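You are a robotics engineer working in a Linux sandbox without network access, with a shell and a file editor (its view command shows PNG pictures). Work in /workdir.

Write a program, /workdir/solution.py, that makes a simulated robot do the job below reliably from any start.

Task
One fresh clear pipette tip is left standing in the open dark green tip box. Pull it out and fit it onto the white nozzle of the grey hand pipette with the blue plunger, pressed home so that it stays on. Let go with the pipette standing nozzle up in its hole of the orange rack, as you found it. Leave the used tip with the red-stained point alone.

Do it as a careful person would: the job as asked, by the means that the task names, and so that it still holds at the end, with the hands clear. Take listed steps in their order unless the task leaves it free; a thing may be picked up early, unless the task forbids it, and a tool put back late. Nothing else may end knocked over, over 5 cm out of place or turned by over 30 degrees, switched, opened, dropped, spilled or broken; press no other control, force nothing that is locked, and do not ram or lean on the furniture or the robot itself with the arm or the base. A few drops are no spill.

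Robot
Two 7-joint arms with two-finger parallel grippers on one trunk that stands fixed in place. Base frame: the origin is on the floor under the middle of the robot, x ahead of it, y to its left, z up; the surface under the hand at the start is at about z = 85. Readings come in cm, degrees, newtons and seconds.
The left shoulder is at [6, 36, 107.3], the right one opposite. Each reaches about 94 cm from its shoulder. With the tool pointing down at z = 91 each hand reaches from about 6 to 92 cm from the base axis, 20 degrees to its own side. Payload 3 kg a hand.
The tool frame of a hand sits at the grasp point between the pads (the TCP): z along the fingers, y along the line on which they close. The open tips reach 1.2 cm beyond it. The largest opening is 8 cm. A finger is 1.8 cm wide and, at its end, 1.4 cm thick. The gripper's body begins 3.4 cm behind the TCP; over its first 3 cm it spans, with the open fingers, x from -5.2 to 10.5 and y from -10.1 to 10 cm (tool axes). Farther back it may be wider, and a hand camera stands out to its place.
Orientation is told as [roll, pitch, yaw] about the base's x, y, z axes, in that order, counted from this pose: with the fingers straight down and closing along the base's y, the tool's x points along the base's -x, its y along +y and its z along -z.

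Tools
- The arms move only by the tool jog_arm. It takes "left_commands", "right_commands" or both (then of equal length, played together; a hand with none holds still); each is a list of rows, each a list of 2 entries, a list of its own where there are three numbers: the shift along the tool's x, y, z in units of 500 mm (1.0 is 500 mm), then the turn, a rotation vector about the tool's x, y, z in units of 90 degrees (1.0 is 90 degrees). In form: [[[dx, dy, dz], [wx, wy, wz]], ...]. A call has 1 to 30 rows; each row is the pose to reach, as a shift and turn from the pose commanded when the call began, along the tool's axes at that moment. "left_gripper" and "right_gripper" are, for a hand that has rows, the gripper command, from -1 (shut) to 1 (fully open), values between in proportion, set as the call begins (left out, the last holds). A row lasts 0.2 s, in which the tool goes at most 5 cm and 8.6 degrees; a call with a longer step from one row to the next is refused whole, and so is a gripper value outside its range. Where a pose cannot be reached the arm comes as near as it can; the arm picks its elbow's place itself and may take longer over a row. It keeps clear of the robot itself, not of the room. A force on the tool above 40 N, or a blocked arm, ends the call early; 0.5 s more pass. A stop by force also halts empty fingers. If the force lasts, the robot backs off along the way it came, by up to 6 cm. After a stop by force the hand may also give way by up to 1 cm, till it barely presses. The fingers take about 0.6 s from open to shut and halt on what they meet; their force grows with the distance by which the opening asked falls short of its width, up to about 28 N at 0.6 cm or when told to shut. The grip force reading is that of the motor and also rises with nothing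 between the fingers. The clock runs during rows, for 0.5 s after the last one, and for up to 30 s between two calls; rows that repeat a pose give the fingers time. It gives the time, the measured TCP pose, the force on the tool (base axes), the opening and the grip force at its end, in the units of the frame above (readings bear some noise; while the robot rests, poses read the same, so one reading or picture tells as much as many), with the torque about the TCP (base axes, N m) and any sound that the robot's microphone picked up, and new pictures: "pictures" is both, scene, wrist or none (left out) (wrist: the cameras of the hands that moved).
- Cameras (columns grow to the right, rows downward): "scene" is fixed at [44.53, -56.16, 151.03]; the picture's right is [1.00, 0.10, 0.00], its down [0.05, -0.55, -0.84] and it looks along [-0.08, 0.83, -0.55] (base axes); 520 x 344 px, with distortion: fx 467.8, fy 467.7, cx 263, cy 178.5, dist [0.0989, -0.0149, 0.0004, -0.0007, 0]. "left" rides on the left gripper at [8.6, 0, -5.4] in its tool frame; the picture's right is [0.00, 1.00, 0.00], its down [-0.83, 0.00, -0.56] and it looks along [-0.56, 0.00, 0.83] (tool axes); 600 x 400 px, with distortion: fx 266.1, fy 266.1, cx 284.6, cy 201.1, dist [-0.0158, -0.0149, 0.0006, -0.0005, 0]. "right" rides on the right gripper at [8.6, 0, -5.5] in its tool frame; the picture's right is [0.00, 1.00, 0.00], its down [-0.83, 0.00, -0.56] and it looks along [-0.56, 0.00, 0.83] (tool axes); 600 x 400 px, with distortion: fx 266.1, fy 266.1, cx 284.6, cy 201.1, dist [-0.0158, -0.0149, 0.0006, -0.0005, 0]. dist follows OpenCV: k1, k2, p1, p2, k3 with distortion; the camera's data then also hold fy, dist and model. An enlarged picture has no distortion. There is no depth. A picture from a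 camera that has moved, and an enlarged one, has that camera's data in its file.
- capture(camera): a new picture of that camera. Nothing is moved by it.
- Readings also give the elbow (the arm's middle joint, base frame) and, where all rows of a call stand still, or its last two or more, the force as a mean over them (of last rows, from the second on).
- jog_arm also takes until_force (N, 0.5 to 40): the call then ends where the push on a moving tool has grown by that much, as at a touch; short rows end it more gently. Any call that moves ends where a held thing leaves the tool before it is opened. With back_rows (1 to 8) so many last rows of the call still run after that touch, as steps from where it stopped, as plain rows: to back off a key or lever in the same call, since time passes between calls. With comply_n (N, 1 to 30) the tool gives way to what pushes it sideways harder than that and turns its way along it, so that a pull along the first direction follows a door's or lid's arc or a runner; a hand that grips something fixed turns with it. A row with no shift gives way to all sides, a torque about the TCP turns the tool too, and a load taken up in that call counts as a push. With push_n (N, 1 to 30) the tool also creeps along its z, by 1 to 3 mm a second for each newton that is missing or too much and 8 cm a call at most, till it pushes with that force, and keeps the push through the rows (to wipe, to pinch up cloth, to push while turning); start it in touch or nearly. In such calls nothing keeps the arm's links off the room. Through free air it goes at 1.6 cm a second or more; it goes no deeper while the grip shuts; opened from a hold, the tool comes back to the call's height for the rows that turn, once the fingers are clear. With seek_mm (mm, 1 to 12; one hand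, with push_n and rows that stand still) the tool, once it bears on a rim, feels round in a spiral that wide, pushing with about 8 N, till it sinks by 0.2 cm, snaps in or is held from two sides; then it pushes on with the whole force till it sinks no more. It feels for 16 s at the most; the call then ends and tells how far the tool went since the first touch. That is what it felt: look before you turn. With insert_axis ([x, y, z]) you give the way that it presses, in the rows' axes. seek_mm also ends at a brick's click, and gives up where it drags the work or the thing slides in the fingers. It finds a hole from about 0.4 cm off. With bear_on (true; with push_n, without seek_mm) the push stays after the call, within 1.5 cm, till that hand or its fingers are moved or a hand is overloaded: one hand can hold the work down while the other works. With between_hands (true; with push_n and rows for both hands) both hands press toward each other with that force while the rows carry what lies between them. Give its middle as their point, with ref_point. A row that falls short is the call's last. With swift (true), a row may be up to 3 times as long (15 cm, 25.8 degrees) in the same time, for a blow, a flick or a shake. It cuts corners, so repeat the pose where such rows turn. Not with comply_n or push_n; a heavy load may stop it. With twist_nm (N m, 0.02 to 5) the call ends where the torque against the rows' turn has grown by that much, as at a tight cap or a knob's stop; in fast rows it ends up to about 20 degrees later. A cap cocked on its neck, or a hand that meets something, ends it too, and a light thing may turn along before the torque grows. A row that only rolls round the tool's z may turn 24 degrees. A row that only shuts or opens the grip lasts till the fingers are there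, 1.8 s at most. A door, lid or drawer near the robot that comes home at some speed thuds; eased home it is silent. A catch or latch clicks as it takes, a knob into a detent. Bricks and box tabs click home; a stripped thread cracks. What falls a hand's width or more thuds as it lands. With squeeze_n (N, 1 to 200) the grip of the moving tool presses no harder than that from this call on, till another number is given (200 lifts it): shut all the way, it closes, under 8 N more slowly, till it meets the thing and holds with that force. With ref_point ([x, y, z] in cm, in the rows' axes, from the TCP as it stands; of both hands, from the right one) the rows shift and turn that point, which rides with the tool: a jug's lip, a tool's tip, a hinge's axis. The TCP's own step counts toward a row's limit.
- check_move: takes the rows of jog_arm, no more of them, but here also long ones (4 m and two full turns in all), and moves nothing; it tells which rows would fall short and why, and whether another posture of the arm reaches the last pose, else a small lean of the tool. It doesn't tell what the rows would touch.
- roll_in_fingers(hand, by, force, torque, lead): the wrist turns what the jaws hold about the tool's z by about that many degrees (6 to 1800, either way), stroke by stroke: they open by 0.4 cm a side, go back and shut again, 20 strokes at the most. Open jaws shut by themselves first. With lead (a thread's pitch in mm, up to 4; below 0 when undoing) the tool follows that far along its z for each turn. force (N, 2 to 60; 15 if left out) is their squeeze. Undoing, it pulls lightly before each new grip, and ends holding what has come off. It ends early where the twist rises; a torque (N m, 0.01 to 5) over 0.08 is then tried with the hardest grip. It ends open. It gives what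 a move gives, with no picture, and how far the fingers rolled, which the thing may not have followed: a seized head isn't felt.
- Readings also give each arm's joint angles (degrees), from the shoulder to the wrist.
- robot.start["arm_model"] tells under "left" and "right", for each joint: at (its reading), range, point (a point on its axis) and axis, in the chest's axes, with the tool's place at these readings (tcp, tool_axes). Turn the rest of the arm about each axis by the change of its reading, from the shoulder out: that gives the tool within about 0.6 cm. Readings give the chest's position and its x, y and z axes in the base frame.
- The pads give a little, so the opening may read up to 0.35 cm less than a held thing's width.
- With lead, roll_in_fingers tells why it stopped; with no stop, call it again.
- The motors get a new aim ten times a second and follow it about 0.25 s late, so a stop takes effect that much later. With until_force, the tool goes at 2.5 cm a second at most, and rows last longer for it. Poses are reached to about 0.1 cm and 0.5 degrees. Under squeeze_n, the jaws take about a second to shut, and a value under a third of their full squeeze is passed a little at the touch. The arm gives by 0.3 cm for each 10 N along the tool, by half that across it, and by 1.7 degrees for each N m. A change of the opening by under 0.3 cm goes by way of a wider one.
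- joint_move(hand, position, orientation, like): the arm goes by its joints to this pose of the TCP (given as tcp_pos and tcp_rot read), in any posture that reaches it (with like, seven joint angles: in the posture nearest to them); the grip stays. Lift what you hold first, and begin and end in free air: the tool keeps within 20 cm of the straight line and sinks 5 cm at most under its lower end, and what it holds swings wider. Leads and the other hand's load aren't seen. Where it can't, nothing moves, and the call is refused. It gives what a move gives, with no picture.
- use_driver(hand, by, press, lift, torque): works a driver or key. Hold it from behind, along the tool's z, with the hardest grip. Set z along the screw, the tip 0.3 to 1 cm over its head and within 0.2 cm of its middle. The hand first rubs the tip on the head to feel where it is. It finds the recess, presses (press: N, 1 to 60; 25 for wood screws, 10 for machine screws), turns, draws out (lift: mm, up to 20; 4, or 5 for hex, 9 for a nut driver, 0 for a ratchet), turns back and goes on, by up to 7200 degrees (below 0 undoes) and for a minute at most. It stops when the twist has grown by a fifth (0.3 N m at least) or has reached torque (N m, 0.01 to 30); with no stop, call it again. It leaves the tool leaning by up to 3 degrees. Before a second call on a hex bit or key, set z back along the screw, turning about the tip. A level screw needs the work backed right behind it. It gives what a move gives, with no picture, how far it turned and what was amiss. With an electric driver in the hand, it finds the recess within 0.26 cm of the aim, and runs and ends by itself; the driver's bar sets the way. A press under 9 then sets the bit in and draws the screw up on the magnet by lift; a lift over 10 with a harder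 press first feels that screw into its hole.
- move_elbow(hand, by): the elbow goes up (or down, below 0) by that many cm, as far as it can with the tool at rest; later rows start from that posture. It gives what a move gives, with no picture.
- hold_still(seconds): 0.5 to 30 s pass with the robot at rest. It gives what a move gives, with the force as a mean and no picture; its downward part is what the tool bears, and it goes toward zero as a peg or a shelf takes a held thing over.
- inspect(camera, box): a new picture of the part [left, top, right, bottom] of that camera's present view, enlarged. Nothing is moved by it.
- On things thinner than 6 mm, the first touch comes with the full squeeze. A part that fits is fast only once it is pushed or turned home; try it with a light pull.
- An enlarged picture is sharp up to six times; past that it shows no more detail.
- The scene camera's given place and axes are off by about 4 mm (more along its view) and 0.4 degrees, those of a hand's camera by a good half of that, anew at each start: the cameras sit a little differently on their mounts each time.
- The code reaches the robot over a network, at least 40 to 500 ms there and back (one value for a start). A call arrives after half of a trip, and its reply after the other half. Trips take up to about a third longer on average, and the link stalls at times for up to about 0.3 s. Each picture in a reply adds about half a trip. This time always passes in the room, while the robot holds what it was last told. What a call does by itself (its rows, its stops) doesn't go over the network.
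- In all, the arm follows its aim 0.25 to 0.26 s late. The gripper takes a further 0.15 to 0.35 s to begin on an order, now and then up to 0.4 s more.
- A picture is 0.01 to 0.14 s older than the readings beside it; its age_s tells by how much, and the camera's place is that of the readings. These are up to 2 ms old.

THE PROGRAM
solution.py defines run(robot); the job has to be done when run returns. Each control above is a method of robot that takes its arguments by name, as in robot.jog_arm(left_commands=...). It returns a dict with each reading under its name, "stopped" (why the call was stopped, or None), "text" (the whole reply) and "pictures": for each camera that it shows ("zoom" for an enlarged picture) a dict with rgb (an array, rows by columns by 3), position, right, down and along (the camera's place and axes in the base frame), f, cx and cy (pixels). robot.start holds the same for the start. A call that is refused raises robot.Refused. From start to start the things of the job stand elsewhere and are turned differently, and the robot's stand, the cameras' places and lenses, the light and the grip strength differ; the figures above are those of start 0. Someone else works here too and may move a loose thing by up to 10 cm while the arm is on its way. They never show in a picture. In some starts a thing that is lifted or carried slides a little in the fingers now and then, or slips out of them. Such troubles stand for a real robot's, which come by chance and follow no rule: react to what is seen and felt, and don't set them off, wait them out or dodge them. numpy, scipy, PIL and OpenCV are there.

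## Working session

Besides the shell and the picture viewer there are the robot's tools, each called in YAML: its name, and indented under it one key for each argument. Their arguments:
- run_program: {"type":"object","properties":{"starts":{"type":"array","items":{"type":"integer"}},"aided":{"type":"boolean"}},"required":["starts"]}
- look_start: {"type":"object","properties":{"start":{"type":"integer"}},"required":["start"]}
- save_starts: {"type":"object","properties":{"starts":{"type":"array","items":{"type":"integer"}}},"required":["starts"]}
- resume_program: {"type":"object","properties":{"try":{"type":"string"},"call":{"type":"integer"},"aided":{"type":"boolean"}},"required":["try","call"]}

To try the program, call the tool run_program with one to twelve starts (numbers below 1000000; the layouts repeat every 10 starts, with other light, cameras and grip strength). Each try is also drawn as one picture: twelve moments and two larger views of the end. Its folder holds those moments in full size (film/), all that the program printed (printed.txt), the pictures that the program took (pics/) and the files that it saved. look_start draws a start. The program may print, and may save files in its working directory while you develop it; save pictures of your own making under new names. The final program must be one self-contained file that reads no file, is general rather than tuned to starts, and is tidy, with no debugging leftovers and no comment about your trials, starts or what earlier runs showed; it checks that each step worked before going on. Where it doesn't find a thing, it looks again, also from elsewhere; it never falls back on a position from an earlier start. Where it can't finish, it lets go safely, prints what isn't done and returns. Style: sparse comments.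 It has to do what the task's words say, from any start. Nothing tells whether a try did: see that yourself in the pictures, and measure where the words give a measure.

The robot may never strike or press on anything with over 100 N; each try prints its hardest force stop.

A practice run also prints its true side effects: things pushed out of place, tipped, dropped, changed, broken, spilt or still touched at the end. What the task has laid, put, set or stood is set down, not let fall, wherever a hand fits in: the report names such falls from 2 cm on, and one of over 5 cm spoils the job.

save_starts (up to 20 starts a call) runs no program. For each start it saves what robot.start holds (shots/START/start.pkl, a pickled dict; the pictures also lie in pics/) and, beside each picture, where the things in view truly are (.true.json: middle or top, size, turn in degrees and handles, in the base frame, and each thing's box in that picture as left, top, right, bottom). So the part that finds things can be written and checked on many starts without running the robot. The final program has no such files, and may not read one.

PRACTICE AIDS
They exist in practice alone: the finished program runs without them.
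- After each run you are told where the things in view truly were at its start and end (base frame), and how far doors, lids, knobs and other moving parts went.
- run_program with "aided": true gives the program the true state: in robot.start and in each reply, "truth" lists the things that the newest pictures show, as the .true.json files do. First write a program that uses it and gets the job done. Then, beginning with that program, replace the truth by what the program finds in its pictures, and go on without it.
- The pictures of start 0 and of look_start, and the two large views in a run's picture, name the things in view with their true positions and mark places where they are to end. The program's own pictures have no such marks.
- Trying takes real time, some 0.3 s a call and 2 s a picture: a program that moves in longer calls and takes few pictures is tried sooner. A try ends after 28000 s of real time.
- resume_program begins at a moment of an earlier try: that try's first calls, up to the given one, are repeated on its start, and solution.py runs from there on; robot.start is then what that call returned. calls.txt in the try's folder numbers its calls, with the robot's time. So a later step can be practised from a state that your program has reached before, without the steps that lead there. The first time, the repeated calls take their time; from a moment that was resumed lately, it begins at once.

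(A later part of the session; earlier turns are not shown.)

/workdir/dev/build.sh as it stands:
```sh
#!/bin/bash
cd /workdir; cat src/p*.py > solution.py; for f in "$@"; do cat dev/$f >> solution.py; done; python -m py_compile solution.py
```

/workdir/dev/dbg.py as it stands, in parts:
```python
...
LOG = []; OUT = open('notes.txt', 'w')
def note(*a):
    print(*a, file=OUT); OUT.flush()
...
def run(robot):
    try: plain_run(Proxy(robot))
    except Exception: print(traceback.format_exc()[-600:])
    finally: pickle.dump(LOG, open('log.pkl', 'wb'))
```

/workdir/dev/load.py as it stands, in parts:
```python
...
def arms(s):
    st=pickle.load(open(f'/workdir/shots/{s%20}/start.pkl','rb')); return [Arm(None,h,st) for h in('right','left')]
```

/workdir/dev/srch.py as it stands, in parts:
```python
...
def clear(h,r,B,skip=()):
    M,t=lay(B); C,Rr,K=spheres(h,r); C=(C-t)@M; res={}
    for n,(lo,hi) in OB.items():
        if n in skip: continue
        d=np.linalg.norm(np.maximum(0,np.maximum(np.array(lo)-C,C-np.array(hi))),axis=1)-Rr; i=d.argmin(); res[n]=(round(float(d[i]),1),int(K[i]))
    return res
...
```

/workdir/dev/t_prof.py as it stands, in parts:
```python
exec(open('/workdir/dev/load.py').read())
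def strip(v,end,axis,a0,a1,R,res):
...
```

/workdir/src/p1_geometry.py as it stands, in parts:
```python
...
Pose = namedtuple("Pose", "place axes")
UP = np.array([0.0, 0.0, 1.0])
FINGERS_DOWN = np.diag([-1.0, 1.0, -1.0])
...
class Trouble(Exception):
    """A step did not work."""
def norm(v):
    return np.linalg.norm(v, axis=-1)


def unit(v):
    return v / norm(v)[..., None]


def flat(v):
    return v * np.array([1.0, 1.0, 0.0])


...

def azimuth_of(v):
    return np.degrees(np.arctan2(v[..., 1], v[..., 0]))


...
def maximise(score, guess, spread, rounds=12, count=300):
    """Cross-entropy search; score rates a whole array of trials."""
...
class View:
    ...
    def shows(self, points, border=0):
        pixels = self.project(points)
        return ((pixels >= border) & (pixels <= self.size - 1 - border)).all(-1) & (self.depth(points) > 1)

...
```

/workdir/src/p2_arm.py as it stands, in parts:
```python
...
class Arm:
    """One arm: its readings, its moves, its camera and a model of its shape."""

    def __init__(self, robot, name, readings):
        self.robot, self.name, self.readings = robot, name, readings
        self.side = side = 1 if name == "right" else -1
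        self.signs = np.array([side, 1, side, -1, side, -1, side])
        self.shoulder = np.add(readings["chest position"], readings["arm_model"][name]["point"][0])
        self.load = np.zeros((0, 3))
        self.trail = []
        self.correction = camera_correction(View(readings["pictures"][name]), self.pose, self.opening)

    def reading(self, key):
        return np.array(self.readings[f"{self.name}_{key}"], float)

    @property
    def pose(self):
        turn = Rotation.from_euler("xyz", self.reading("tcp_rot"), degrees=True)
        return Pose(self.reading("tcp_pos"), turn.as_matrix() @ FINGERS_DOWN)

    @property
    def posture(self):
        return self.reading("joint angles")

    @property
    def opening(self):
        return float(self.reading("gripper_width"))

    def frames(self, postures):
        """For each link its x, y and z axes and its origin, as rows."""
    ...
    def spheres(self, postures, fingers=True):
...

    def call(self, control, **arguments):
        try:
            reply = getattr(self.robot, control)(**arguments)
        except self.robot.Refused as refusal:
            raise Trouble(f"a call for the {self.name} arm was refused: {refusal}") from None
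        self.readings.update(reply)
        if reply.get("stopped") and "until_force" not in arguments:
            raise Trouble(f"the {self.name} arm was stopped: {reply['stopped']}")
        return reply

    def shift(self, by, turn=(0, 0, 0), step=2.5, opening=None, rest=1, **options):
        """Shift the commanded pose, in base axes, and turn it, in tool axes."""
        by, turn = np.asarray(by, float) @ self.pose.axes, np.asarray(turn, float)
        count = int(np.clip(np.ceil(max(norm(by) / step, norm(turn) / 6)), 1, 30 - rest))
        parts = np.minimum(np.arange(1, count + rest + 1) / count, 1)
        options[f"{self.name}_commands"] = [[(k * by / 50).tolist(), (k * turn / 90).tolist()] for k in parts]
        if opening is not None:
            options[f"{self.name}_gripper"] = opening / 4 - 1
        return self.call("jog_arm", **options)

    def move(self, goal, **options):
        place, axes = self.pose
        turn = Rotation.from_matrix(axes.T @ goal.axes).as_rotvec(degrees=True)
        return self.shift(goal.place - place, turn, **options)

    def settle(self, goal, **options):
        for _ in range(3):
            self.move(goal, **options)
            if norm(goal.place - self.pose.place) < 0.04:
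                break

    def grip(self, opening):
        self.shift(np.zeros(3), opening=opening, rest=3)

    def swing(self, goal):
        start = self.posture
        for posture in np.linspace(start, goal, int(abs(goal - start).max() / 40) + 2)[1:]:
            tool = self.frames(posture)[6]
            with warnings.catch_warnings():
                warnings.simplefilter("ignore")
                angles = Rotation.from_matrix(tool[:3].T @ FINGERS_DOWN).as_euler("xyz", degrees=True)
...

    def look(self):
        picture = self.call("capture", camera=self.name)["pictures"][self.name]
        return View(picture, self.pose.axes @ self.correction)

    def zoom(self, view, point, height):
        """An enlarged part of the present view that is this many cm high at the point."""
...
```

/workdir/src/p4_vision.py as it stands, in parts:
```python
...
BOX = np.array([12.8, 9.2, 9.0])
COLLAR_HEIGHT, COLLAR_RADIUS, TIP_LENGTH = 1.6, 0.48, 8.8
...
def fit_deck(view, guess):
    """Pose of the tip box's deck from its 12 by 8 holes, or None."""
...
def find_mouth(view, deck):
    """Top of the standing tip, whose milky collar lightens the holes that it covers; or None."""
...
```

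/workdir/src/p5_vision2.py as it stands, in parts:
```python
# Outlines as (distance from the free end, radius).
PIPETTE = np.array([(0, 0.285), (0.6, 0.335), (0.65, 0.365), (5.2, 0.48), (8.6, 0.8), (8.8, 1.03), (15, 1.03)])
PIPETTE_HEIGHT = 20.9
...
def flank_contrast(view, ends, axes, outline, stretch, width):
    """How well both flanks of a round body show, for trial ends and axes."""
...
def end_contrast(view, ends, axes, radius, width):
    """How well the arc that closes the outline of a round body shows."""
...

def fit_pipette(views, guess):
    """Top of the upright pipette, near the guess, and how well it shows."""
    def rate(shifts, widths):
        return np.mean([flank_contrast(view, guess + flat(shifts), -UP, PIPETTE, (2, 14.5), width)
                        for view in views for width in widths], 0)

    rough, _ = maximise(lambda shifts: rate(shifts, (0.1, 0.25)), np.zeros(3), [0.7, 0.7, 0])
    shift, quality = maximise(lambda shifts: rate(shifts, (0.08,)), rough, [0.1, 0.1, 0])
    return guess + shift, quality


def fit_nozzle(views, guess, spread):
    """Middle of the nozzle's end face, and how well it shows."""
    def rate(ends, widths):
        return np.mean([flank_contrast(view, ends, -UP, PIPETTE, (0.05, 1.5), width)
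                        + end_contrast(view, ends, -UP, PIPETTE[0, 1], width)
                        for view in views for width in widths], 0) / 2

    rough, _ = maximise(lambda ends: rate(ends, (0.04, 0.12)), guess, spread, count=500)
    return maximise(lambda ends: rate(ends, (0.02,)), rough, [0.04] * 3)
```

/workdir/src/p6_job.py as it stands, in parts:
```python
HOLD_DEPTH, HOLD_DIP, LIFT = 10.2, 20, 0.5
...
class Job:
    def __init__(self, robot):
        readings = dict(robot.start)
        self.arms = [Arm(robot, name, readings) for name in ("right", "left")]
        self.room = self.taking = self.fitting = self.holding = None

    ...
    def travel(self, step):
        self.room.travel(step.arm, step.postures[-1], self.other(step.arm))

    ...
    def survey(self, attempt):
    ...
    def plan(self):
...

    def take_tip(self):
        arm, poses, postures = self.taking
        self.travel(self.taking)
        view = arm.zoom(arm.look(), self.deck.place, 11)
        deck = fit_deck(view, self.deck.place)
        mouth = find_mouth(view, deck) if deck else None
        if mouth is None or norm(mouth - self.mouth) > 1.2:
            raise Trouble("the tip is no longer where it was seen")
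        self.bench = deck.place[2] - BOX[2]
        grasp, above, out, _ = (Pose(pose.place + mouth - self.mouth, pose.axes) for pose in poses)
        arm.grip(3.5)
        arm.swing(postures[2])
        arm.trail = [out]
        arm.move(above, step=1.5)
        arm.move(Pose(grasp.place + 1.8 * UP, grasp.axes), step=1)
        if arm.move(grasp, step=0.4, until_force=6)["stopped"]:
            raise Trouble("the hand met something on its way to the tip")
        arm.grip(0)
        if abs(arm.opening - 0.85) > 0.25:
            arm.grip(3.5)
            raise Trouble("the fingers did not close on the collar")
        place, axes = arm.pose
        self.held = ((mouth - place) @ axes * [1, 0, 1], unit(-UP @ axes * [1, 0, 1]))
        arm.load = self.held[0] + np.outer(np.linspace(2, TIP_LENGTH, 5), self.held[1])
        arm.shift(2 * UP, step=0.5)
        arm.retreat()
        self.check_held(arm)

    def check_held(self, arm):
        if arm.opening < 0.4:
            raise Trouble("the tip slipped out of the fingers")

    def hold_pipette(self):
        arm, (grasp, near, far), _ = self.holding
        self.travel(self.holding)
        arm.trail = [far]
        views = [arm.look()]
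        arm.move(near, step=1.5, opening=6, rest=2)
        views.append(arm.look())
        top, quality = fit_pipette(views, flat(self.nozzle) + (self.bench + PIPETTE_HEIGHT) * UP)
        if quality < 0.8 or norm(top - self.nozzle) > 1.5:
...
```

View /workdir/dev/t.png

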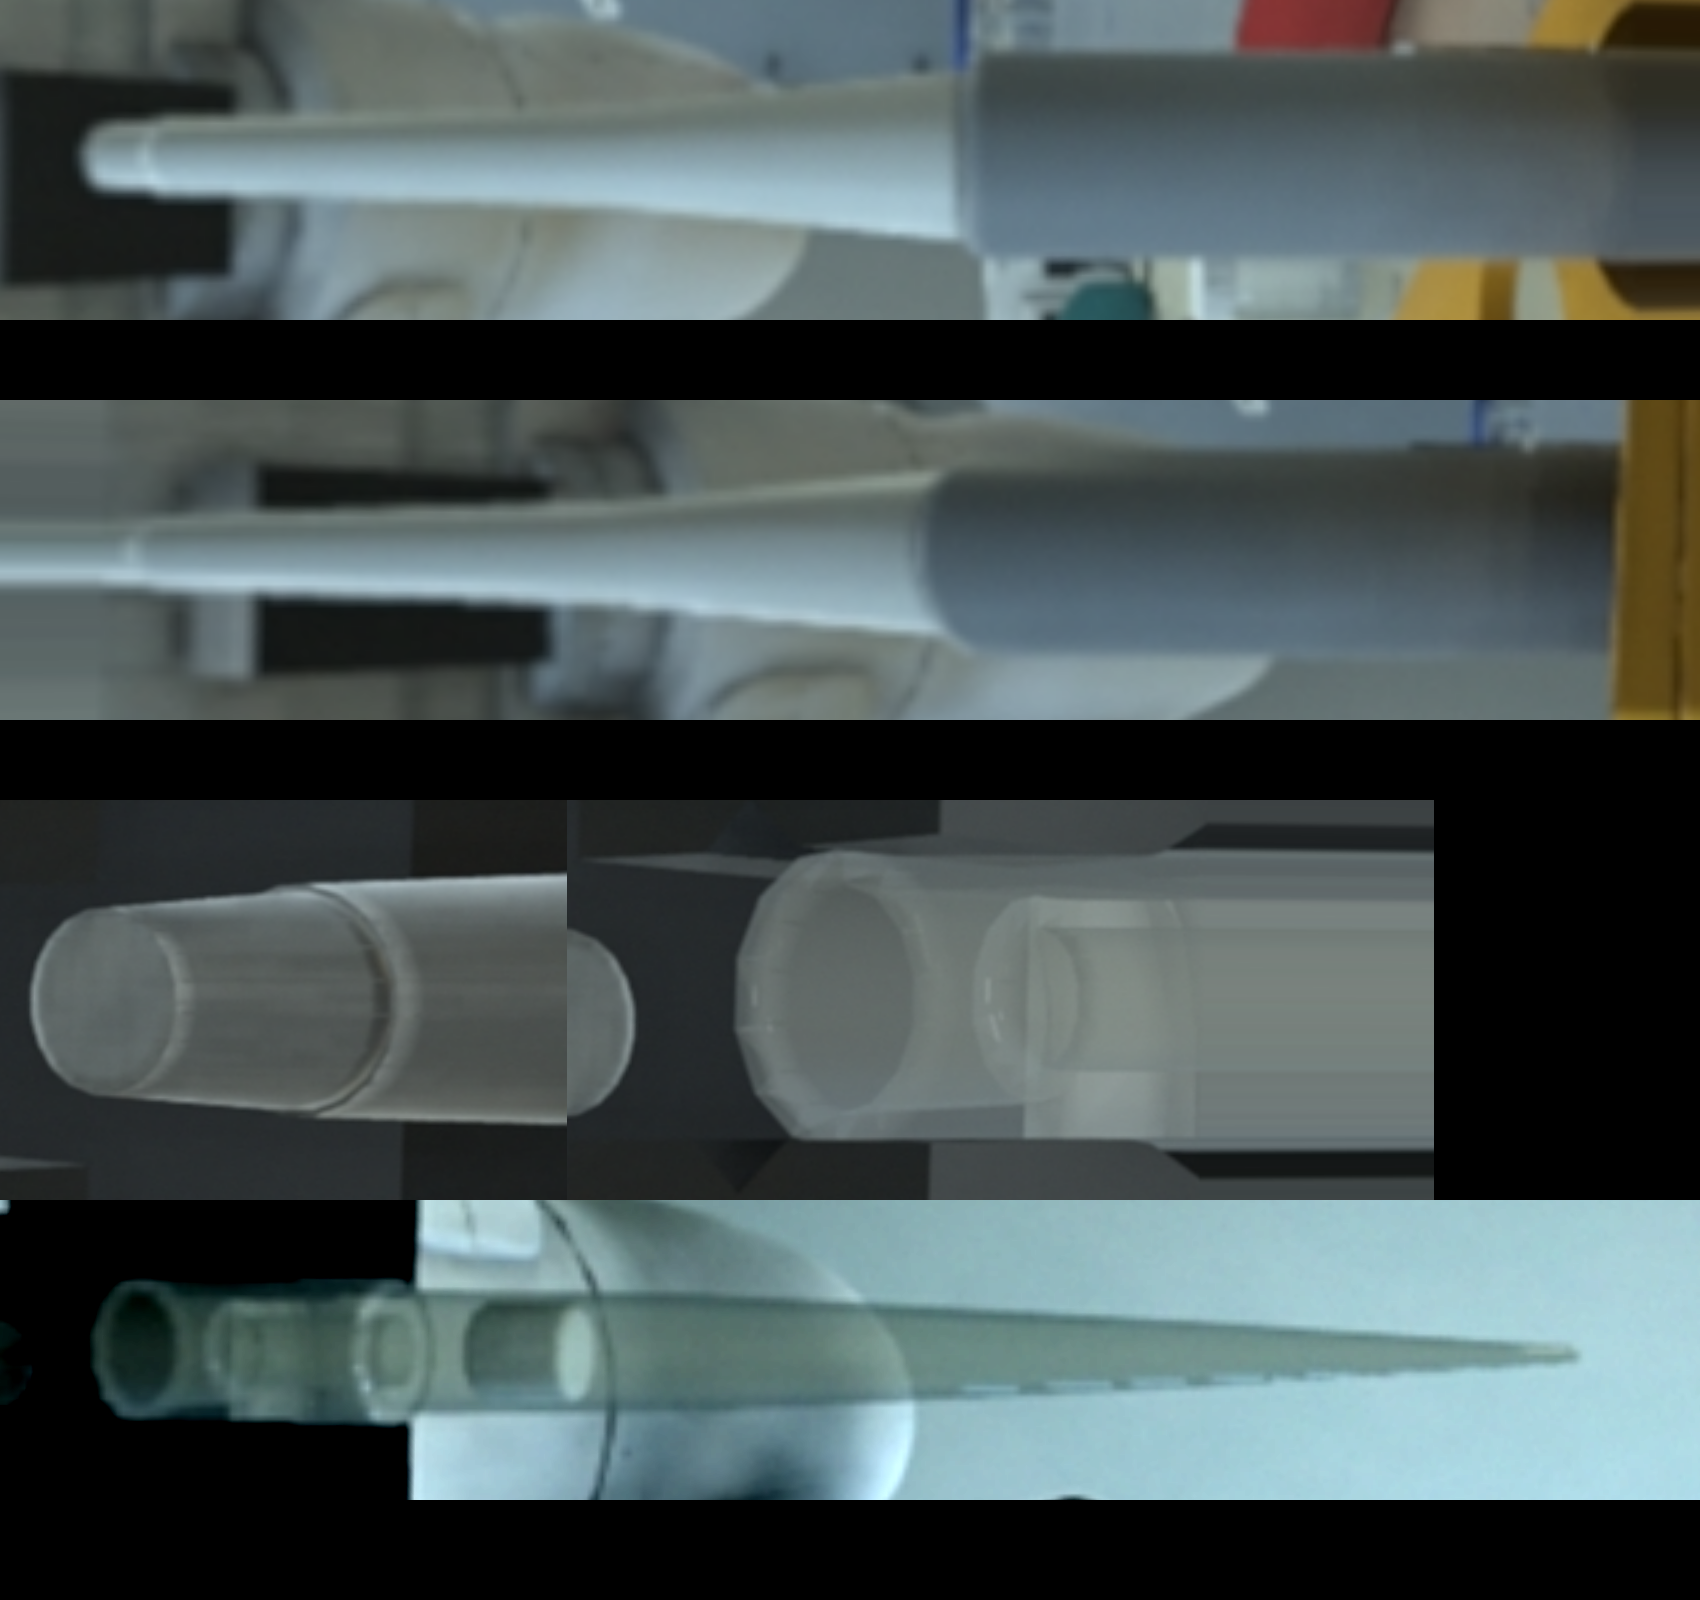

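```bash
cd /workdir; python - <<'EOF'
s=open('src/p2_arm.py').read()
a=s.index('    def call(self'); b=s.index('    def look(self')
s=s[:a]+'''    def call(self, control, **arguments):
        try:
            reply = getattr(self.robot, control)(**arguments)
        except self.robot.Refused as refusal:
            raise Trouble(f"a call for the {self.name} arm was refused: {refusal}") from None
        self.readings.update(reply)
        return reply

    def command(self, control, aim, **arguments):
        reply = self.call(control, **arguments)
        self.aims[self.name] = aim
        if reply["stopped"]:
            self.aims.clear()  # a stop leaves both arms commanded to where they are
            raise Trouble(f"the {self.name} arm was stopped: {reply['stopped']}")
        return reply

    def move(self, goal, step=2.5, opening=None, rest=1, **options):
        place, axes = self.aim
        by, turn = (goal.place - place) @ axes, Rotation.from_matrix(axes.T @ goal.axes).as_rotvec(degrees=True)
        count = int(np.clip(np.ceil(max(norm(by) / step, norm(turn) / 6)), 1, 30 - rest))
        parts = np.minimum(np.arange(1, count + rest + 1) / count, 1)
        options[f"{self.name}_commands"] = [[(k * by / 50).tolist(), (k * turn / 90).tolist()] for k in parts]
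        if opening is not None:
            options[f"{self.name}_gripper"] = opening / 4 - 1
        return self.command("jog_arm", goal, **options)

    def shift(self, by, **options):
        return self.move(shifted(self.aim, by), **options)

    def creep(self, place, parts, **options):
        """Go slowly, in parts that each make up for what the readings fall short."""
        for left in range(parts, 0, -1):
            self.shift((place - self.pose.place) / left, step=0.25, **options)

    def grip(self, opening):
        self.move(self.aim, opening=opening, rest=3)

    def swing(self, goal):
        """Go straight in joint angles; joint_move does so only in short pieces that sink little."""
        for count in range(int(abs(goal - self.posture).max() / 40) + 2, 40):
            postures = np.linspace(self.posture, goal, count)
            tools, lowest = self.frames(postures)[:, 6], self.spheres(postures, False)[0][..., 2].min(1)
            if (lowest[1:] > np.minimum(lowest[:-1], tools[1:, 3, 2]) - 3.5).all():
                break
        for posture, tool in zip(postures[1:], tools[1:]):
            with warnings.catch_warnings():
                warnings.simplefilter("ignore")
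                angles = Rotation.from_matrix(tool[:3].T @ FINGERS_DOWN).as_euler("xyz", degrees=True)
            self.command("joint_move", Pose(tool[3], tool[:3].T), hand=self.name, position=tool[3].tolist(),
                         orientation=angles.tolist(), like=posture.tolist())
            if norm(self.frames(self.posture)[:, 3] - self.frames(posture)[:, 3]).max() > 5:
                raise Trouble(f"the {self.name} arm left its planned way")

    def retreat(self):
        """Go back through the poses left on the trail."""
        while self.trail:
            self.move(self.trail[-1], step=1.2)
            self.trail.pop()

'''+s[b:]
s=s.replace('''    def __init__(self, robot, name, readings):
        self.robot, self.name, self.readings = robot, name, readings''','''    def __init__(self, robot, name, readings, aims):
        self.robot, self.name, self.readings, self.aims = robot, name, readings, aims''')
s=s.replace('''    @property
    def posture(self):''','''    @property
    def aim(self):
        return self.aims.get(self.name, self.pose)

    @property
    def posture(self):''')
open('src/p2_arm.py','w').write(s)

s=open('src/p1_geometry.py').read()
s=s.replace('''def azimuth_of(v):
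    return np.degrees(np.arctan2(v[..., 1], v[..., 0]))
''','''def shifted(pose, by):
    return Pose(pose.place + by, pose.axes)
''')
open('src/p1_geometry.py','w').write(s)
s=open('dev/dbg.py').read()
s=s.replace("def note(*a):","def azimuth_of(v): return np.degrees(np.arctan2(v[1],v[0]))\ndef note(*a):")
open('dev/dbg.py','w').write(s)
s=open('dev/load.py').read().replace("Arm(None,h,st)","Arm(None,h,st,{})"); open('dev/load.py','w').write(s)

s=open('src/p5_vision2.py').read()
s=s.replace("(0.65, 0.365), (5.2, 0.48), (8.6, 0.8), (8.8, 1.03), (15, 1.03)])","(0.65, 0.36), (4.8, 0.49), (8.6, 0.83), (8.8, 1.0), (15, 1.05)])\nTIP = np.array([(0, 0.43), (1.6, 0.45), (1.65, 0.36), (4, 0.335), (TIP_LENGTH, 0.04)])")
a=s.index('def fit_pipette')
s=s[:a]+'''def fit_pipette(views, guess):
    """Top of the upright pipette, near the guess, and how well it shows."""
    def rate(ends, widths):
        return np.mean([0.75 * flank_contrast(view, ends, -UP, PIPETTE, (2, 14.5), width)
                        + 0.25 * end_contrast(view, ends - 8.7 * UP, -UP, 0.93, width)
                        for view in views for width in widths], 0)

    rough, _ = maximise(lambda ends: rate(ends, (0.1, 0.25)), guess, [0.6, 0.6, 0.2])
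    return maximise(lambda ends: rate(ends, (0.06,)), rough, [0.1] * 3)


def fit_nozzle(view, guess, spread):
    """Middle of the nozzle's end face, and how well it shows."""
    def rate(ends, widths):
        return np.mean([flank_contrast(view, ends, -UP, PIPETTE, (0.05, 1.3), width)
                        + end_contrast(view, ends, -UP, PIPETTE[0, 1], width) for width in widths], 0) / 2

    rough, _ = maximise(lambda ends: rate(ends, (0.04, 0.12)), guess, [spread] * 3, count=500)
    return maximise(lambda ends: rate(ends, (0.01, 0.02)), rough, [0.06] * 3)


def fit_tip(close, wide, mouth, axis, across, spread):
    """Mouth and axis of a tip that lies between pads closing along across, and how well it shows."""
    forward = np.cross(across, axis)
    spreads = np.array([spread, spread, 0.03, spread / 4, 0.01])

    def line(trials):
        return mouth + trials[..., :3] @ [axis, forward, across], unit(axis + trials[..., 3:] @ [forward, across])

    def rate(trials, widths):
        ends, axes = line(trials)
        return np.mean([end_contrast(close, ends, axes, TIP[0, 1], width)
                        + flank_contrast(close, ends, axes, TIP, (0, 1.3), width)
                        + 2 * flank_contrast(wide, ends, axes, TIP, (2, TIP_LENGTH), 2 * width)
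                        for width in widths], 0) / 4 - 0.005 * np.square(trials / spreads).sum(1)

    rough, _ = maximise(lambda trials: rate(trials, (0.025, 0.07)), np.zeros(5), spreads, count=500)
    best, quality = maximise(lambda trials: rate(trials, (0.015,)), rough, spreads / 3, count=500)
    return (*line(best), quality)


'''
open('src/p5_vision2.py','w').write(s)

s=open('src/p6_job.py').read()
s=s.replace('''        readings = dict(robot.start)
        self.arms = [Arm(robot, name, readings) for name in ("right", "left")]''','''        readings, aims = dict(robot.start), {}
        self.arms = [Arm(robot, name, readings, aims) for name in ("right", "left")]''')
a=s.index("    def take_tip(self):")
s=s[:a]+'''    def take_tip(self):
        arm, poses, postures = self.taking
        self.travel(self.taking)
        view = arm.zoom(arm.look(), self.deck.place, 11)
        deck = fit_deck(view, self.deck.place)
        mouth = find_mouth(view, deck) if deck else None
        if mouth is None or norm(mouth - self.mouth) > 1.2:
            raise Trouble("the tip is no longer where it was seen")
        self.bench = deck.place[2] - BOX[2]
        grasp, _, out, _ = (shifted(pose, mouth - self.mouth) for pose in poses)
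        arm.grip(3.5)
        arm.swing(postures[2])
        arm.trail = [out]
        arm.move(shifted(grasp, 2 * UP), step=1.2)
        arm.creep(grasp.place, 2, until_force=8)
        arm.grip(0)
        if abs(arm.opening - 0.85) > 0.25:
            arm.grip(3.5)
            raise Trouble("the fingers did not close on the collar")
        self.note_tip(arm, mouth - arm.pose.axes[:, 1] * ((mouth - arm.pose.place) @ arm.pose.axes[:, 1]), -UP)
        arm.shift(2 * UP, step=0.5)
        arm.retreat()
        self.check_held(arm)

    def note_tip(self, arm, mouth, axis):
        arm.load = (mouth + np.outer(np.linspace(0, TIP_LENGTH, 6), axis) - arm.pose.place) @ arm.pose.axes

    def tip_line(self, arm):
        points = arm.pose.place + arm.load @ arm.pose.axes.T
        return points[0], unit(points[-1] - points[0])

    def check_held(self, arm):
        if arm.opening < 0.4:
            raise Trouble("the tip slipped out of the fingers")

    def hold_pipette(self):
        arm, (grasp, near, far), _ = self.holding
        self.travel(self.holding)
        arm.trail = [far]
        views = [arm.look()]
        arm.move(near, step=1.2, opening=6, rest=2)
        views.append(arm.look())
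        top, quality = fit_pipette(views, self.nozzle)
        if quality < 0.8 or norm(top - self.nozzle) > 1.5:
            raise Trouble("the pipette is no longer where it was seen")
        grasp, near = (shifted(pose, top - self.nozzle) for pose in (grasp, near))
        arm.trail.append(near)
        arm.move(shifted(grasp, 0.3 * (near.place - grasp.place)), step=0.8)
        arm.creep(grasp.place, 2)
        arm.grip(0)
        if abs(arm.opening - 2) > 0.35:
            arm.grip(6)
            raise Trouble("the fingers did not close on the barrel")
        self.standing = arm.aim
        arm.shift(LIFT * UP, step=0.25)
        self.nozzle = top + LIFT * UP

    def bring_mouth(self, arm, gap, parts):
        arm.creep(arm.pose.place + self.nozzle + gap * UP - self.tip_line(arm)[0], parts, rest=2)

    def press_tip(self):
        arm, (_, back, above, far), _ = self.fitting
        holder = self.holding.arm
        arm.trail = [far]
        arm.move(Pose(self.nozzle + 3 * UP, above.axes), step=1.5)
        for gap, spread in ((1.7, 0.3), (1.1, 0.1)):
            self.bring_mouth(arm, gap, 2)
            mouth, axis = self.tip_line(arm)
            view = arm.look()
            wide = arm.zoom(view, mouth + 4.4 * axis, 11)
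            close = arm.zoom(view, (mouth + self.nozzle) / 2 + 0.2 * UP, gap + 2.8)
            self.nozzle, quality = fit_nozzle(close, self.nozzle, spread)
            fit_tip(close, wide, mouth, axis, arm.pose.axes[:, 1], 0.3)
        self.bring_mouth(arm, 0.6, 1)
        self.bring_mouth(arm, 0.2, 1)
        snapped = False
        for _ in range(20):
            snapped |= "snap" in arm.shift(-0.15 * UP, step=0.08, rest=3)["text"]
            if arm.reading("force")[2] > (9 if snapped else 14):
                break
        for _ in range(20):
            arm.shift(0.12 * UP, step=0.08, rest=3)
            if arm.reading("force")[2] < 1:
                break
        arm.grip(5)
        arm.shift(flat(back.place - above.place), step=0.7)
        holder.move(self.standing, step=0.1)
        holder.grip(6)
        holder.retreat()
        view = arm.zoom(arm.look(), self.nozzle + 3 * UP, 12)
        fit_tip(view, view, self.nozzle - 1.2 * UP, UP, arm.pose.axes[:, 1], 0.3)
        arm.retreat()


def run(robot):
    job = Job(robot)
    job.survey(0)
    job.plan()
    job.take_tip()
    job.travel(job.fitting)
    job.check_held(job.fitting.arm)
    job.hold_pipette()
    job.press_tip()
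'''
open('src/p6_job.py','w').write(s)
EOF
sed -i 's/print(traceback.format_exc()\[-600:\])/print(traceback.format_exc()[-200:]); note(traceback.format_exc())/' dev/dbg.py; bash dev/build.sh dbg.py
```

```text
(no output)
```

run_program:
  starts: [1,6,7,8,9,10,11,12,13,14]
  aided: true

```text
start 1: the program ran to its end; ended at 197 s after 132 calls; force stops 0; side effects: none; picture: runs/018_start1/film.png
truly, at the start (base frame, cm): hand pipette middle [46.0, -1.6, 96.7], turned -90.0 degrees; glass vial middle [67.0, -22.9, 94.3], turned -101.0 degrees; glass vial middle [67.0, -14.8, 94.3], turned -86.0 degrees; glass vial middle [67.0, -24.5, 94.3], turned -64.0 degrees; glass vial middle [67.0, -26.1, 94.3], turned -77.0 degrees; glass vial middle [67.0, -11.6, 94.3], turned -110.0 degrees; vial rack middle [70.1, -18.5, 93.0], turned -90.0 degrees; sample pot cap middle [61.9, -34.6, 90.1], turned -90.0 degrees; glass bottle middle [71.4, -32.7, 92.1], turned -86.0 degrees; used pipette tip middle [56.7, -25.7, 85.3], turned -160.0 degrees; sample pot middle [61.9, -34.6, 87.7], turned -90.0 degrees; tube rack middle [46.0, -10.0, 87.7], turned -90.0 degrees; fresh pipette tip middle [62.2, 23.0, 91.2], turned -90.0 degrees
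truly, at the end (base frame, cm): hand pipette middle [46.2, -1.4, 96.7], turned -91.0 degrees; fresh pipette tip middle [46.3, -1.3, 109.6], turned -55.0 degrees; tube rack middle [46.0, -10.0, 87.7], turned -90.0 degrees; glass vial middle [67.0, -11.6, 94.3], turned -110.0 degrees; glass vial middle [67.0, -13.2, 94.3], turned -73.0 degrees; glass vial middle [67.0, -14.8, 94.3], turned -86.0 degrees; glass vial middle [67.0, -16.4, 94.3], turned -99.0 degrees; tip box middle [64.6, 28.3, 89.5], turned -90.0 degrees; vial rack middle [70.1, -18.5, 93.0], turned -90.0 degrees; used pipette tip middle [56.7, -25.7, 85.3], turned -160.0 degrees; tip box lid middle [73.6, 28.3, 96.6], turned to 111.5 degrees (shut 0.0, open 115.0); sample pot cap middle [61.9, -34.6, 90.1], turned -90.0 degrees; sample pot middle [61.9, -34.6, 87.7], turned -90.0 degrees
truly, parts that move: tip box lid turns from 0 (shut) to 115 (open) degrees: 110 at the start, 110 to 111.5 on the way, 111.5 at the end; shaker table slides from -3 (shut) to 3 (open) mm: 0 at the start, 0 to 0 on the way, 0 at the end; shaker dial turns from 0 (shut) to 140 (open) degrees: 0 at the start, 0 to 0 on the way, 0 at the end; pump switch turns from 0 (shut) to 24 (open) degrees: -0 at the start, -0 to -0 on the way, -0 at the end; pump speed dial turns from 0 (shut) to 180 (open) degrees: 120 at the start, 120 to 120 on the way, 120 at the end

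start 6: the program ran to its end; ended at 200 s after 125 calls; force stops 0; side effects: none; picture: runs/018_start6/film.png
truly, at the start (base frame, cm): hand pipette middle [46.0, -1.6, 96.7], turned -90.0 degrees; glass vial middle [67.0, -22.9, 94.3], turned -101.0 degrees; glass vial middle [67.0, -26.1, 94.3], turned -77.0 degrees; glass vial middle [71.1, -13.2, 94.3], turned -67.0 degrees; glass vial middle [71.1, -16.4, 94.3], turned -93.0 degrees; glass vial middle [71.1, -19.7, 94.3], turned -69.0 degrees; vial rack middle [70.1, -18.5, 93.0], turned -90.0 degrees; glass vial middle [71.1, -21.3, 94.3], turned -82.0 degrees; glass vial middle [73.2, -16.4, 94.3], turned -90.0 degrees; glass vial middle [73.2, -18.0, 94.3], turned -103.0 degrees; fresh pipette tip middle [62.2, 23.0, 91.2], turned -90.0 degrees; tube rack middle [46.0, -10.0, 87.7], turned -90.0 degrees; glass vial middle [73.2, -19.7, 94.3], turned -66.0 degrees; sample pot cap middle [61.9, -34.6, 90.1], turned -90.0 degrees; used pipette tip middle [56.7, -25.7, 85.3], turned -160.0 degrees; tip box middle [64.6, 28.2, 89.5], turned -90.0 degrees
truly, at the end (base frame, cm): hand pipette middle [46.0, -1.6, 96.7], turned -90.0 degrees; tube rack middle [46.0, -10.0, 87.7], turned -90.0 degrees; fresh pipette tip middle [51.4, -11.3, 85.3], turned -19.0 degrees; glass vial middle [67.0, -11.6, 94.3], turned -110.0 degrees; glass vial middle [67.0, -13.2, 94.3], turned -73.0 degrees; glass vial middle [67.0, -16.4, 94.3], turned -99.0 degrees; glass vial middle [71.1, -13.2, 94.3], turned -67.0 degrees; tip box middle [64.6, 28.3, 89.5], turned -90.0 degrees; glass vial middle [71.1, -16.4, 94.3], turned -93.0 degrees; vial rack middle [70.1, -18.5, 93.0], turned -90.0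 degrees; glass vial middle [71.1, -19.7, 94.3], turned -69.0 degrees; glass vial middle [73.2, -16.4, 94.3], turned -90.0 degrees; glass vial middle [71.1, -21.3, 94.3], turned -82.0 degrees; glass vial middle [67.0, -26.1, 94.3], turned -77.0 degrees; glass vial middle [73.2, -18.0, 94.3], turned -103.0 degrees; glass vial middle [73.2, -19.7, 94.3], turned -66.0 degrees
truly, parts that move: tip box lid turns from 0 (shut) to 115 (open) degrees: 110 at the start, 110 to 110.6 on the way, 110.6 at the end; shaker table slides from -3 (shut) to 3 (open) mm: 0 at the start, 0 to 0 on the way, 0 at the end

start 7: the program ran to its end; ended at 210 s after 129 calls; force stops 0; side effects: none; picture: runs/018_start7/film.png
truly, at the start (base frame, cm): hand pipette middle [46.0, -1.6, 96.7], turned -90.0 degrees; glass vial middle [67.0, -13.2, 94.3], turned -73.0 degrees; glass vial middle [67.0, -14.8, 94.3], turned -86.0 degrees; glass vial middle [67.0, -11.5, 94.3], turned -110.0 degrees; glass vial middle [67.0, -19.6, 94.3], turned -75.0 degrees; glass vial middle [69.1, -13.2, 94.3], turned -70.0 degrees; glass vial middle [69.1, -14.8, 94.3], turned -83.0 degrees; glass vial middle [69.1, -16.4, 94.3], turned -96.0 degrees; glass vial middle [67.0, -21.3, 94.3], turned -88.0 degrees; glass vial middle [69.1, -18.0, 94.3], turned -109.0 degrees; glass vial middle [69.1, -19.6, 94.3], turned -72.0 degrees; glass vial middle [71.1, -13.2, 94.3], turned -67.0 degrees; glass vial middle [71.1, -14.8, 94.3], turned -80.0 degrees; glass vial middle [71.1, -11.5, 94.3], turned -104.0 degrees; glass vial middle [71.1, -16.4, 94.3], turned -93.0 degrees; glass vial middle [67.0, -24.5, 94.3], turned -64.0 degrees
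truly, at the end (base frame, cm): hand pipette middle [46.1, -1.5, 96.7], turned -90.0 degrees; fresh pipette tip middle [46.2, -1.4, 109.6], turned -62.0 degrees; tube rack middle [46.0, -10.0, 87.7], turned -90.0 degrees; glass vial middle [67.0, -11.5, 94.3], turned -110.0 degrees; glass vial middle [67.0, -13.2, 94.3], turned -73.0 degrees; glass vial middle [67.0, -14.8, 94.3], turned -86.0 degrees; glass vial middle [69.1, -13.2, 94.3], turned -70.0 degrees; glass vial middle [69.1, -14.8, 94.3], turned -83.0 degrees; glass vial middle [71.1, -11.5, 94.3], turned -104.0 degrees; glass vial middle [71.1, -13.2, 94.3], turned -67.0 degrees; glass vial middle [69.1, -16.4, 94.3], turned -96.0 degrees; glass vial middle [71.1, -14.8, 94.3], turned -80.0 degrees; tip box middle [64.6, 28.2, 89.5], turned -90.0 degrees; glass vial middle [69.1, -19.6, 94.3], turned -72.0 degrees; glass vial middle [73.2, -13.2, 94.3], turned -64.0 degrees; glass vial middle [71.1, -16.4, 94.3], turned -93.0 degrees
truly, parts that move: tip box lid turns from 0 (shut) to 115 (open) degrees: 110 at the start, 110 to 110.2 on the way, 110.2 at the end

start 8: the program ran to its end; ended at 191 s after 125 calls; force stops 0; side effects: none; picture: runs/018_start8/film.png
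truly, at the start (base frame, cm): hand pipette middle [66.8, -26.6, 96.7], turned -135.0 degrees; tube rack middle [60.8, -32.5, 87.7], turned -135.0 degrees; glass vial middle [66.6, -56.5, 94.3], turned -146.0 degrees; glass vial middle [65.4, -57.6, 94.3], turned -109.0 degrees
truly, at the end (base frame, cm): hand pipette middle [67.0, -26.5, 96.7], turned -135.0 degrees; fresh pipette tip middle [67.0, -26.5, 109.6], turned -108.0 degrees; tube rack middle [60.8, -32.5, 87.7], turned -135.0 degrees; glass vial middle [74.6, -48.5, 94.3], turned -155.0 degrees; tip box middle [101.0, -18.5, 89.5], turned -136.0 degrees; vial rack middle [71.8, -55.6, 93.0], turned -135.0 degrees; used pipette tip middle [57.3, -51.2, 85.3], turned 155.0 degrees; tip box lid middle [107.2, -24.9, 96.7], turned to 110.2 degrees (shut 0.0, open 115.0); sample pot cap middle [54.7, -61.1, 90.1], turned -135.0 degrees; sample pot middle [54.7, -61.1, 87.7], turned -135.0 degrees
truly, parts that move: tip box lid turns from 0 (shut) to 115 (open) degrees: 110 at the start, 110 to 110.2 on the way, 110.2 at the end; shaker table slides from -3 (shut) to 3 (open) mm: 0 at the start, 0 to 0 on the way, 0 at the end; pump switch turns from 0 (shut) to 24 (open) degrees: -0 at the start, -0 to -0 on the way, -0 at the end; pump speed dial turns from 0 (shut) to 180 (open) degrees: 120 at the start, 120 to 120 on the way, 120 at the end; shaker dial turns from 0 (shut) to 140 (open) degrees: 0 at the start, 0 to 0 on the way, 0 at the end

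start 9: the program ran to its end; ended at 242 s after 130 calls; force stops 0; side effects: none; picture: runs/018_start9/film.png
truly, at the start (base frame, cm): hand pipette middle [46.0, -1.6, 96.7], turned -90.0 degrees; glass vial middle [67.0, -16.4, 94.3], turned -99.0 degrees; glass vial middle [67.0, -18.0, 94.3], turned -62.0 degrees; glass vial middle [67.0, -19.6, 94.3], turned -75.0 degrees; glass vial middle [67.0, -21.3, 94.3], turned -88.0 degrees; glass vial middle [67.0, -22.9, 94.3], turned -101.0 degrees; glass vial middle [69.1, -18.0, 94.3], turned -109.0 degrees; glass vial middle [69.1, -14.8, 94.3], turned -83.0 degrees; glass vial middle [67.0, -26.1, 94.3], turned -77.0 degrees; glass vial middle [69.1, -19.6, 94.3], turned -72.0 degrees; glass vial middle [69.1, -13.2, 94.3], turned -70.0 degrees; tube rack middle [46.0, -10.0, 87.7], turned -90.0 degrees; glass vial middle [71.1, -16.4, 94.3], turned -93.0 degrees; glass vial middle [71.1, -18.0, 94.3], turned -106.0 degrees; glass vial middle [71.1, -14.8, 94.3], turned -80.0 degrees; glass vial middle [71.1, -19.6, 94.3], turned -69.0 degrees
truly, at the end (base frame, cm): hand pipette middle [46.1, -1.7, 96.7], turned -90.0 degrees; fresh pipette tip middle [46.0, -1.7, 109.6], turned -62.0 degrees; tube rack middle [46.0, -10.0, 87.7], turned -90.0 degrees; glass vial middle [67.0, -11.5, 94.3], turned -110.0 degrees; glass vial middle [67.0, -13.2, 94.3], turned -73.0 degrees; glass vial middle [67.0, -14.8, 94.3], turned -86.0 degrees; glass vial middle [69.1, -13.2, 94.3], turned -70.0 degrees; glass vial middle [71.1, -13.2, 94.3], turned -67.0 degrees; glass vial middle [69.1, -18.0, 94.3], turned -109.0 degrees; glass vial middle [71.1, -14.8, 94.3], turned -80.0 degrees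; glass vial middle [69.1, -19.6, 94.3], turned -72.0 degrees; glass vial middle [71.1, -16.4, 94.3], turned -93.0 degrees; glass vial middle [67.0, -22.9, 94.3], turned -101.0 degrees; glass vial middle [73.2, -13.2, 94.3], turned -64.0 degrees; tip box middle [64.7, 28.3, 89.5], turned -90.0 degrees; glass vial middle [71.1, -18.0, 94.3], turned -106.0 degrees
truly, parts that move: tip box lid turns from 0 (shut) to 115 (open) degrees: 110 at the start, 110 to 110.1 on the way, 110.1 at the end

start 10: the program ran to its end; ended at 190 s after 130 calls; force stops 0; side effects: none; picture: runs/018_start10/film.png
truly, at the start (base frame, cm): hand pipette middle [46.0, -1.6, 96.7], turned -90.0 degrees; glass vial middle [67.0, -14.8, 94.3], turned -86.0 degrees; glass vial middle [67.0, -18.0, 94.3], turned -62.0 degrees; glass vial middle [67.0, -19.7, 94.3], turned -75.0 degrees; glass vial middle [67.0, -21.3, 94.3], turned -88.0 degrees; glass vial middle [67.0, -22.9, 94.3], turned -101.0 degrees; glass vial middle [69.1, -16.4, 94.3], turned -96.0 degrees; glass vial middle [69.1, -18.0, 94.3], turned -109.0 degrees; glass vial middle [67.0, -24.5, 94.3], turned -64.0 degrees; vial rack middle [70.1, -18.5, 93.0], turned -90.0 degrees; glass vial middle [73.2, -14.8, 94.3], turned -77.0 degrees; glass vial middle [73.2, -21.3, 94.3], turned -79.0 degrees; tube rack middle [46.0, -10.0, 87.7], turned -90.0 degrees; fresh pipette tip middle [62.2, 23.0, 91.2], turned -90.0 degrees; sample pot cap middle [61.9, -34.6, 90.1], turned -90.0 degrees; used pipette tip middle [56.7, -25.7, 85.3], turned -160.0 degrees
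truly, at the end (base frame, cm): hand pipette middle [45.9, -1.5, 96.7], turned -90.0 degrees; fresh pipette tip middle [45.9, -1.5, 109.6], turned -59.0 degrees; tube rack middle [46.0, -10.0, 87.7], turned -90.0 degrees; glass vial middle [67.0, -11.6, 94.3], turned -110.0 degrees; glass vial middle [67.0, -13.2, 94.3], turned -73.0 degrees; glass vial middle [69.1, -11.6, 94.3], turned -107.0 degrees; glass vial middle [67.0, -16.4, 94.3], turned -99.0 degrees; glass vial middle [71.1, -11.6, 94.3], turned -104.0 degrees; tip box middle [64.7, 28.1, 89.5], turned -89.0 degrees; vial rack middle [70.1, -18.5, 93.0], turned -90.0 degrees; tip box lid middle [73.6, 28.3, 96.7], turned to 110.2 degrees (shut 0.0, open 115.0)
truly, parts that move: tip box lid turns from 0 (shut) to 115 (open) degrees: 110 at the start, 110 to 110.2 on the way, 110.2 at the end; shaker table slides from -3 (shut) to 3 (open) mm: 0 at the start, 0 to 0 on the way, 0 at the end; pump switch turns from 0 (shut) to 24 (open) degrees: -0 at the start, -0 to -0 on the way, -0 at the end; pump speed dial turns from 0 (shut) to 180 (open) degrees: 120 at the start, 120 to 120 on the way, 120 at the end

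start 11: the program ran to its end; ended at 110 s after 65 calls; force stops 0; side effects: tip box tip6 is still touched; picture: runs/018_start11/film.png
truly, at the start (base frame, cm): hand pipette middle [46.0, -1.6, 96.7], turned -90.0 degrees; glass vial middle [67.0, -13.2, 94.3], turned -73.0 degrees; glass vial middle [67.0, -14.8, 94.3], turned -86.0 degrees; glass vial middle [67.0, -11.6, 94.3], turned -110.0 degrees; glass vial middle [67.0, -16.4, 94.3], turned -99.0 degrees; glass vial middle [67.0, -18.0, 94.3], turned -62.0 degrees; glass vial middle [69.1, -13.2, 94.3], turned -70.0 degrees; glass vial middle [69.1, -14.8, 94.3], turned -83.0 degrees; glass vial middle [69.1, -11.6, 94.3], turned -107.0 degrees; glass vial middle [69.1, -16.4, 94.3], turned -96.0 degrees; glass vial middle [67.0, -19.7, 94.3], turned -75.0 degrees; glass vial middle [69.1, -18.0, 94.3], turned -109.0 degrees; glass vial middle [67.0, -21.3, 94.3], turned -88.0 degrees; glass vial middle [69.1, -19.7, 94.3], turned -72.0 degrees; glass vial middle [71.1, -13.2, 94.3], turned -67.0 degrees; glass vial middle [71.1, -11.6, 94.3], turned -104.0 degrees
truly, at the end (base frame, cm): hand pipette middle [46.0, -1.6, 96.7], turned -90.0 degrees; fresh pipette tip middle [43.1, -3.4, 139.5], turned -171.0 degrees
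truly, parts that move: tip box lid turns from 0 (shut) to 115 (open) degrees: 110 at the start, 110 to 110 on the way, 110 at the end; shaker table slides from -3 (shut) to 3 (open) mm: 0 at the start, 0 to 0 on the way, 0 at the end; shaker dial turns from 0 (shut) to 140 (open) degrees: 0 at the start, 0 to 0 on the way, 0 at the end; pump switch turns from 0 (shut) to 24 (open) degrees: -0 at the start, -0 to -0 on the way, -0 at the end; pump speed dial turns from 0 (shut) to 180 (open) degrees: 120 at the start, 120 to 120 on the way, 120 at the end
rm.swing(posture)
    ~~~~~~~~~^^^^^^^^^
  File "solution.py", line 251, in swing
    raise Trouble(f"the {self.name} arm left its planned way")
<run_path>.Trouble: the right arm left its planned way

start 12: the program ran to its end; ended at 201 s after 130 calls; force stops 0; side effects: none; picture: runs/018_start12/film.png
truly, at the start (base frame, cm): hand pipette middle [66.8, -26.6, 96.7], turned -135.0 degrees; tube rack middle [60.8, -32.5, 87.7], turned -135.0 degrees; sample pot cap middle [54.7, -61.1, 90.1], turned -135.0 degrees
truly, at the end (base frame, cm): hand pipette middle [66.9, -26.5, 96.7], turned -135.0 degrees; fresh pipette tip middle [66.9, -26.5, 109.6], turned -101.0 degrees; tube rack middle [60.8, -32.5, 87.7], turned -135.0 degrees; glass vial middle [74.6, -48.5, 94.3], turned -155.0 degrees; glass vial middle [76.0, -49.9, 94.3], turned -152.0 degrees; glass vial middle [72.3, -50.8, 94.3], turned -131.0 degrees; tip box middle [101.0, -18.6, 89.5], turned -135.0 degrees; vial rack middle [71.8, -55.6, 93.0], turned -135.0 degrees; used pipette tip middle [57.3, -51.2, 85.3], turned 155.0 degrees; tip box lid middle [107.3, -24.9, 96.7], turned to 110.1 degrees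 (shut 0.0, open 115.0)
truly, parts that move: tip box lid turns from 0 (shut) to 115 (open) degrees: 110 at the start, 110 to 110.1 on the way, 110.1 at the end; shaker table slides from -3 (shut) to 3 (open) mm: 0 at the start, 0 to 0 on the way, 0 at the end; pump switch turns from 0 (shut) to 24 (open) degrees: -0 at the start, -0 to -0 on the way, -0 at the end; pump speed dial turns from 0 (shut) to 180 (open) degrees: 120 at the start, 120 to 120 on the way, 120 at the end

start 13: the program ran to its end; ended at 236 s after 132 calls; force stops 0; side effects: none; picture: runs/018_start13/film.png
truly, at the start (base frame, cm): hand pipette middle [46.0, -1.6, 96.7], turned -90.0 degrees; glass vial middle [67.0, -18.0, 94.3], turned -62.0 degrees; glass vial middle [67.0, -21.3, 94.3], turned -88.0 degrees; glass vial middle [67.0, -22.9, 94.3], turned -101.0 degrees; glass vial middle [67.0, -14.8, 94.3], turned -86.0 degrees; glass vial middle [67.0, -24.5, 94.3], turned -64.0 degrees; glass vial middle [67.0, -11.5, 94.3], turned -110.0 degrees; glass vial middle [69.1, -19.6, 94.3], turned -72.0 degrees; glass vial middle [69.1, -21.3, 94.3], turned -85.0 degrees; glass vial middle [69.1, -16.4, 94.3], turned -96.0 degrees; glass vial middle [71.1, -19.6, 94.3], turned -69.0 degrees; vial rack middle [70.1, -18.5, 93.0], turned -90.0 degrees; tube rack middle [46.0, -10.0, 87.7], turned -90.0 degrees; sample pot cap middle [61.9, -34.6, 90.1], turned -90.0 degrees; used pipette tip middle [56.7, -25.7, 85.3], turned -160.0 degrees; sample pot middle [61.9, -34.6, 87.7], turned -90.0 degrees
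truly, at the end (base frame, cm): hand pipette middle [45.9, -1.5, 96.7], turned -90.0 degrees; fresh pipette tip middle [46.0, -1.6, 109.6], turned -58.0 degrees; tube rack middle [46.0, -10.0, 87.7], turned -90.0 degrees; glass vial middle [67.0, -11.5, 94.3], turned -110.0 degrees; tip box middle [64.8, 28.1, 89.5], turned -88.0 degrees; vial rack middle [70.1, -18.5, 93.0], turned -90.0 degrees; tip box lid middle [73.7, 28.4, 96.6], turned to 110.6 degrees (shut 0.0, open 115.0)
truly, parts that move: tip box lid turns from 0 (shut) to 115 (open) degrees: 110 at the start, 110 to 110.6 on the way, 110.6 at the end; shaker table slides from -3 (shut) to 3 (open) mm: 0 at the start, 0 to 0 on the way, 0 at the end; pump switch turns from 0 (shut) to 24 (open) degrees: -0 at the start, -0 to -0 on the way, -0 at the end; pump speed dial turns from 0 (shut) to 180 (open) degrees: 120 at the start, 120 to 120 on the way, 120 at the end

start 14: the program ran to its end; ended at 100 s after 62 calls; force stops 0; side effects: none; picture: runs/018_start14/film.png
truly, at the start (base frame, cm): hand pipette middle [46.0, -1.6, 96.7], turned -90.0 degrees; fresh pipette tip middle [62.2, 23.0, 91.2], turned -90.0 degrees; glass vial middle [67.0, -13.2, 94.3], turned -73.0 degrees; glass vial middle [67.0, -16.4, 94.3], turned -99.0 degrees; glass vial middle [67.0, -18.0, 94.3], turned -62.0 degrees; glass vial middle [69.1, -11.6, 94.3], turned -107.0 degrees; tube rack middle [46.0, -10.0, 87.7], turned -90.0 degrees; glass vial middle [69.1, -13.2, 94.3], turned -70.0 degrees; glass vial middle [69.1, -14.8, 94.3], turned -83.0 degrees; glass vial middle [69.1, -16.4, 94.3], turned -96.0 degrees; glass vial middle [69.1, -18.0, 94.3], turned -109.0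 degrees; glass vial middle [71.1, -11.6, 94.3], turned -104.0 degrees; dispensing stand middle [46.0, 47.5, 98.0], turned -90.0 degrees; glass vial middle [71.1, -13.2, 94.3], turned -67.0 degrees; glass vial middle [67.0, -22.9, 94.3], turned -101.0 degrees; glass vial middle [69.1, -19.7, 94.3], turned -72.0 degrees
truly, at the end (base frame, cm): hand pipette middle [46.0, -1.6, 96.7], turned -90.0 degrees; tip box lid middle [73.4, 28.2, 96.7], turned to 110.1 degrees (shut 0.0, open 115.0); carboy cap middle [75.5, 46.7, 103.4], turned -90.0 degrees; glass vial middle [69.1, -11.6, 94.3], turned -107.0 degrees; glass vial middle [71.1, -11.6, 94.3], turned -104.0 degrees; pump inlet hose middle [89.1, 42.9, 113.2]; glass vial middle [69.1, -13.2, 94.3], turned -70.0 degrees; glass vial middle [71.1, -13.2, 94.3], turned -67.0 degrees; glass vial middle [67.0, -13.2, 94.3], turned -73.0 degrees; glass vial middle [73.2, -13.2, 94.3], turned -64.0 degrees; glass vial middle [69.1, -14.8, 94.3], turned -83.0 degrees; glass vial middle [71.1, -14.8, 94.3], turned -80.0 degrees; glass vial middle [73.2, -14.8, 94.3], turned -77.0 degrees; glass vial middle [69.1, -16.4, 94.3], turned -96.0 degrees; glass vial middle [71.1, -16.4, 94.3], turned -93.0 degrees; culture dish middle [98.5, -6.6, 100.3], turned -90.0 degrees
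truly, parts that move: tip box lid turns from 0 (shut) to 115 (open) degrees: 110 at the start, 110 to 110.1 on the way, 110.1 at the end
e(f"the {self.name} arm was stopped: {reply['stopped']}")
<run_path>.Trouble: the right arm was stopped: stopped (right hand): the held thing left the tool; the commanded pose is now the measured one
```

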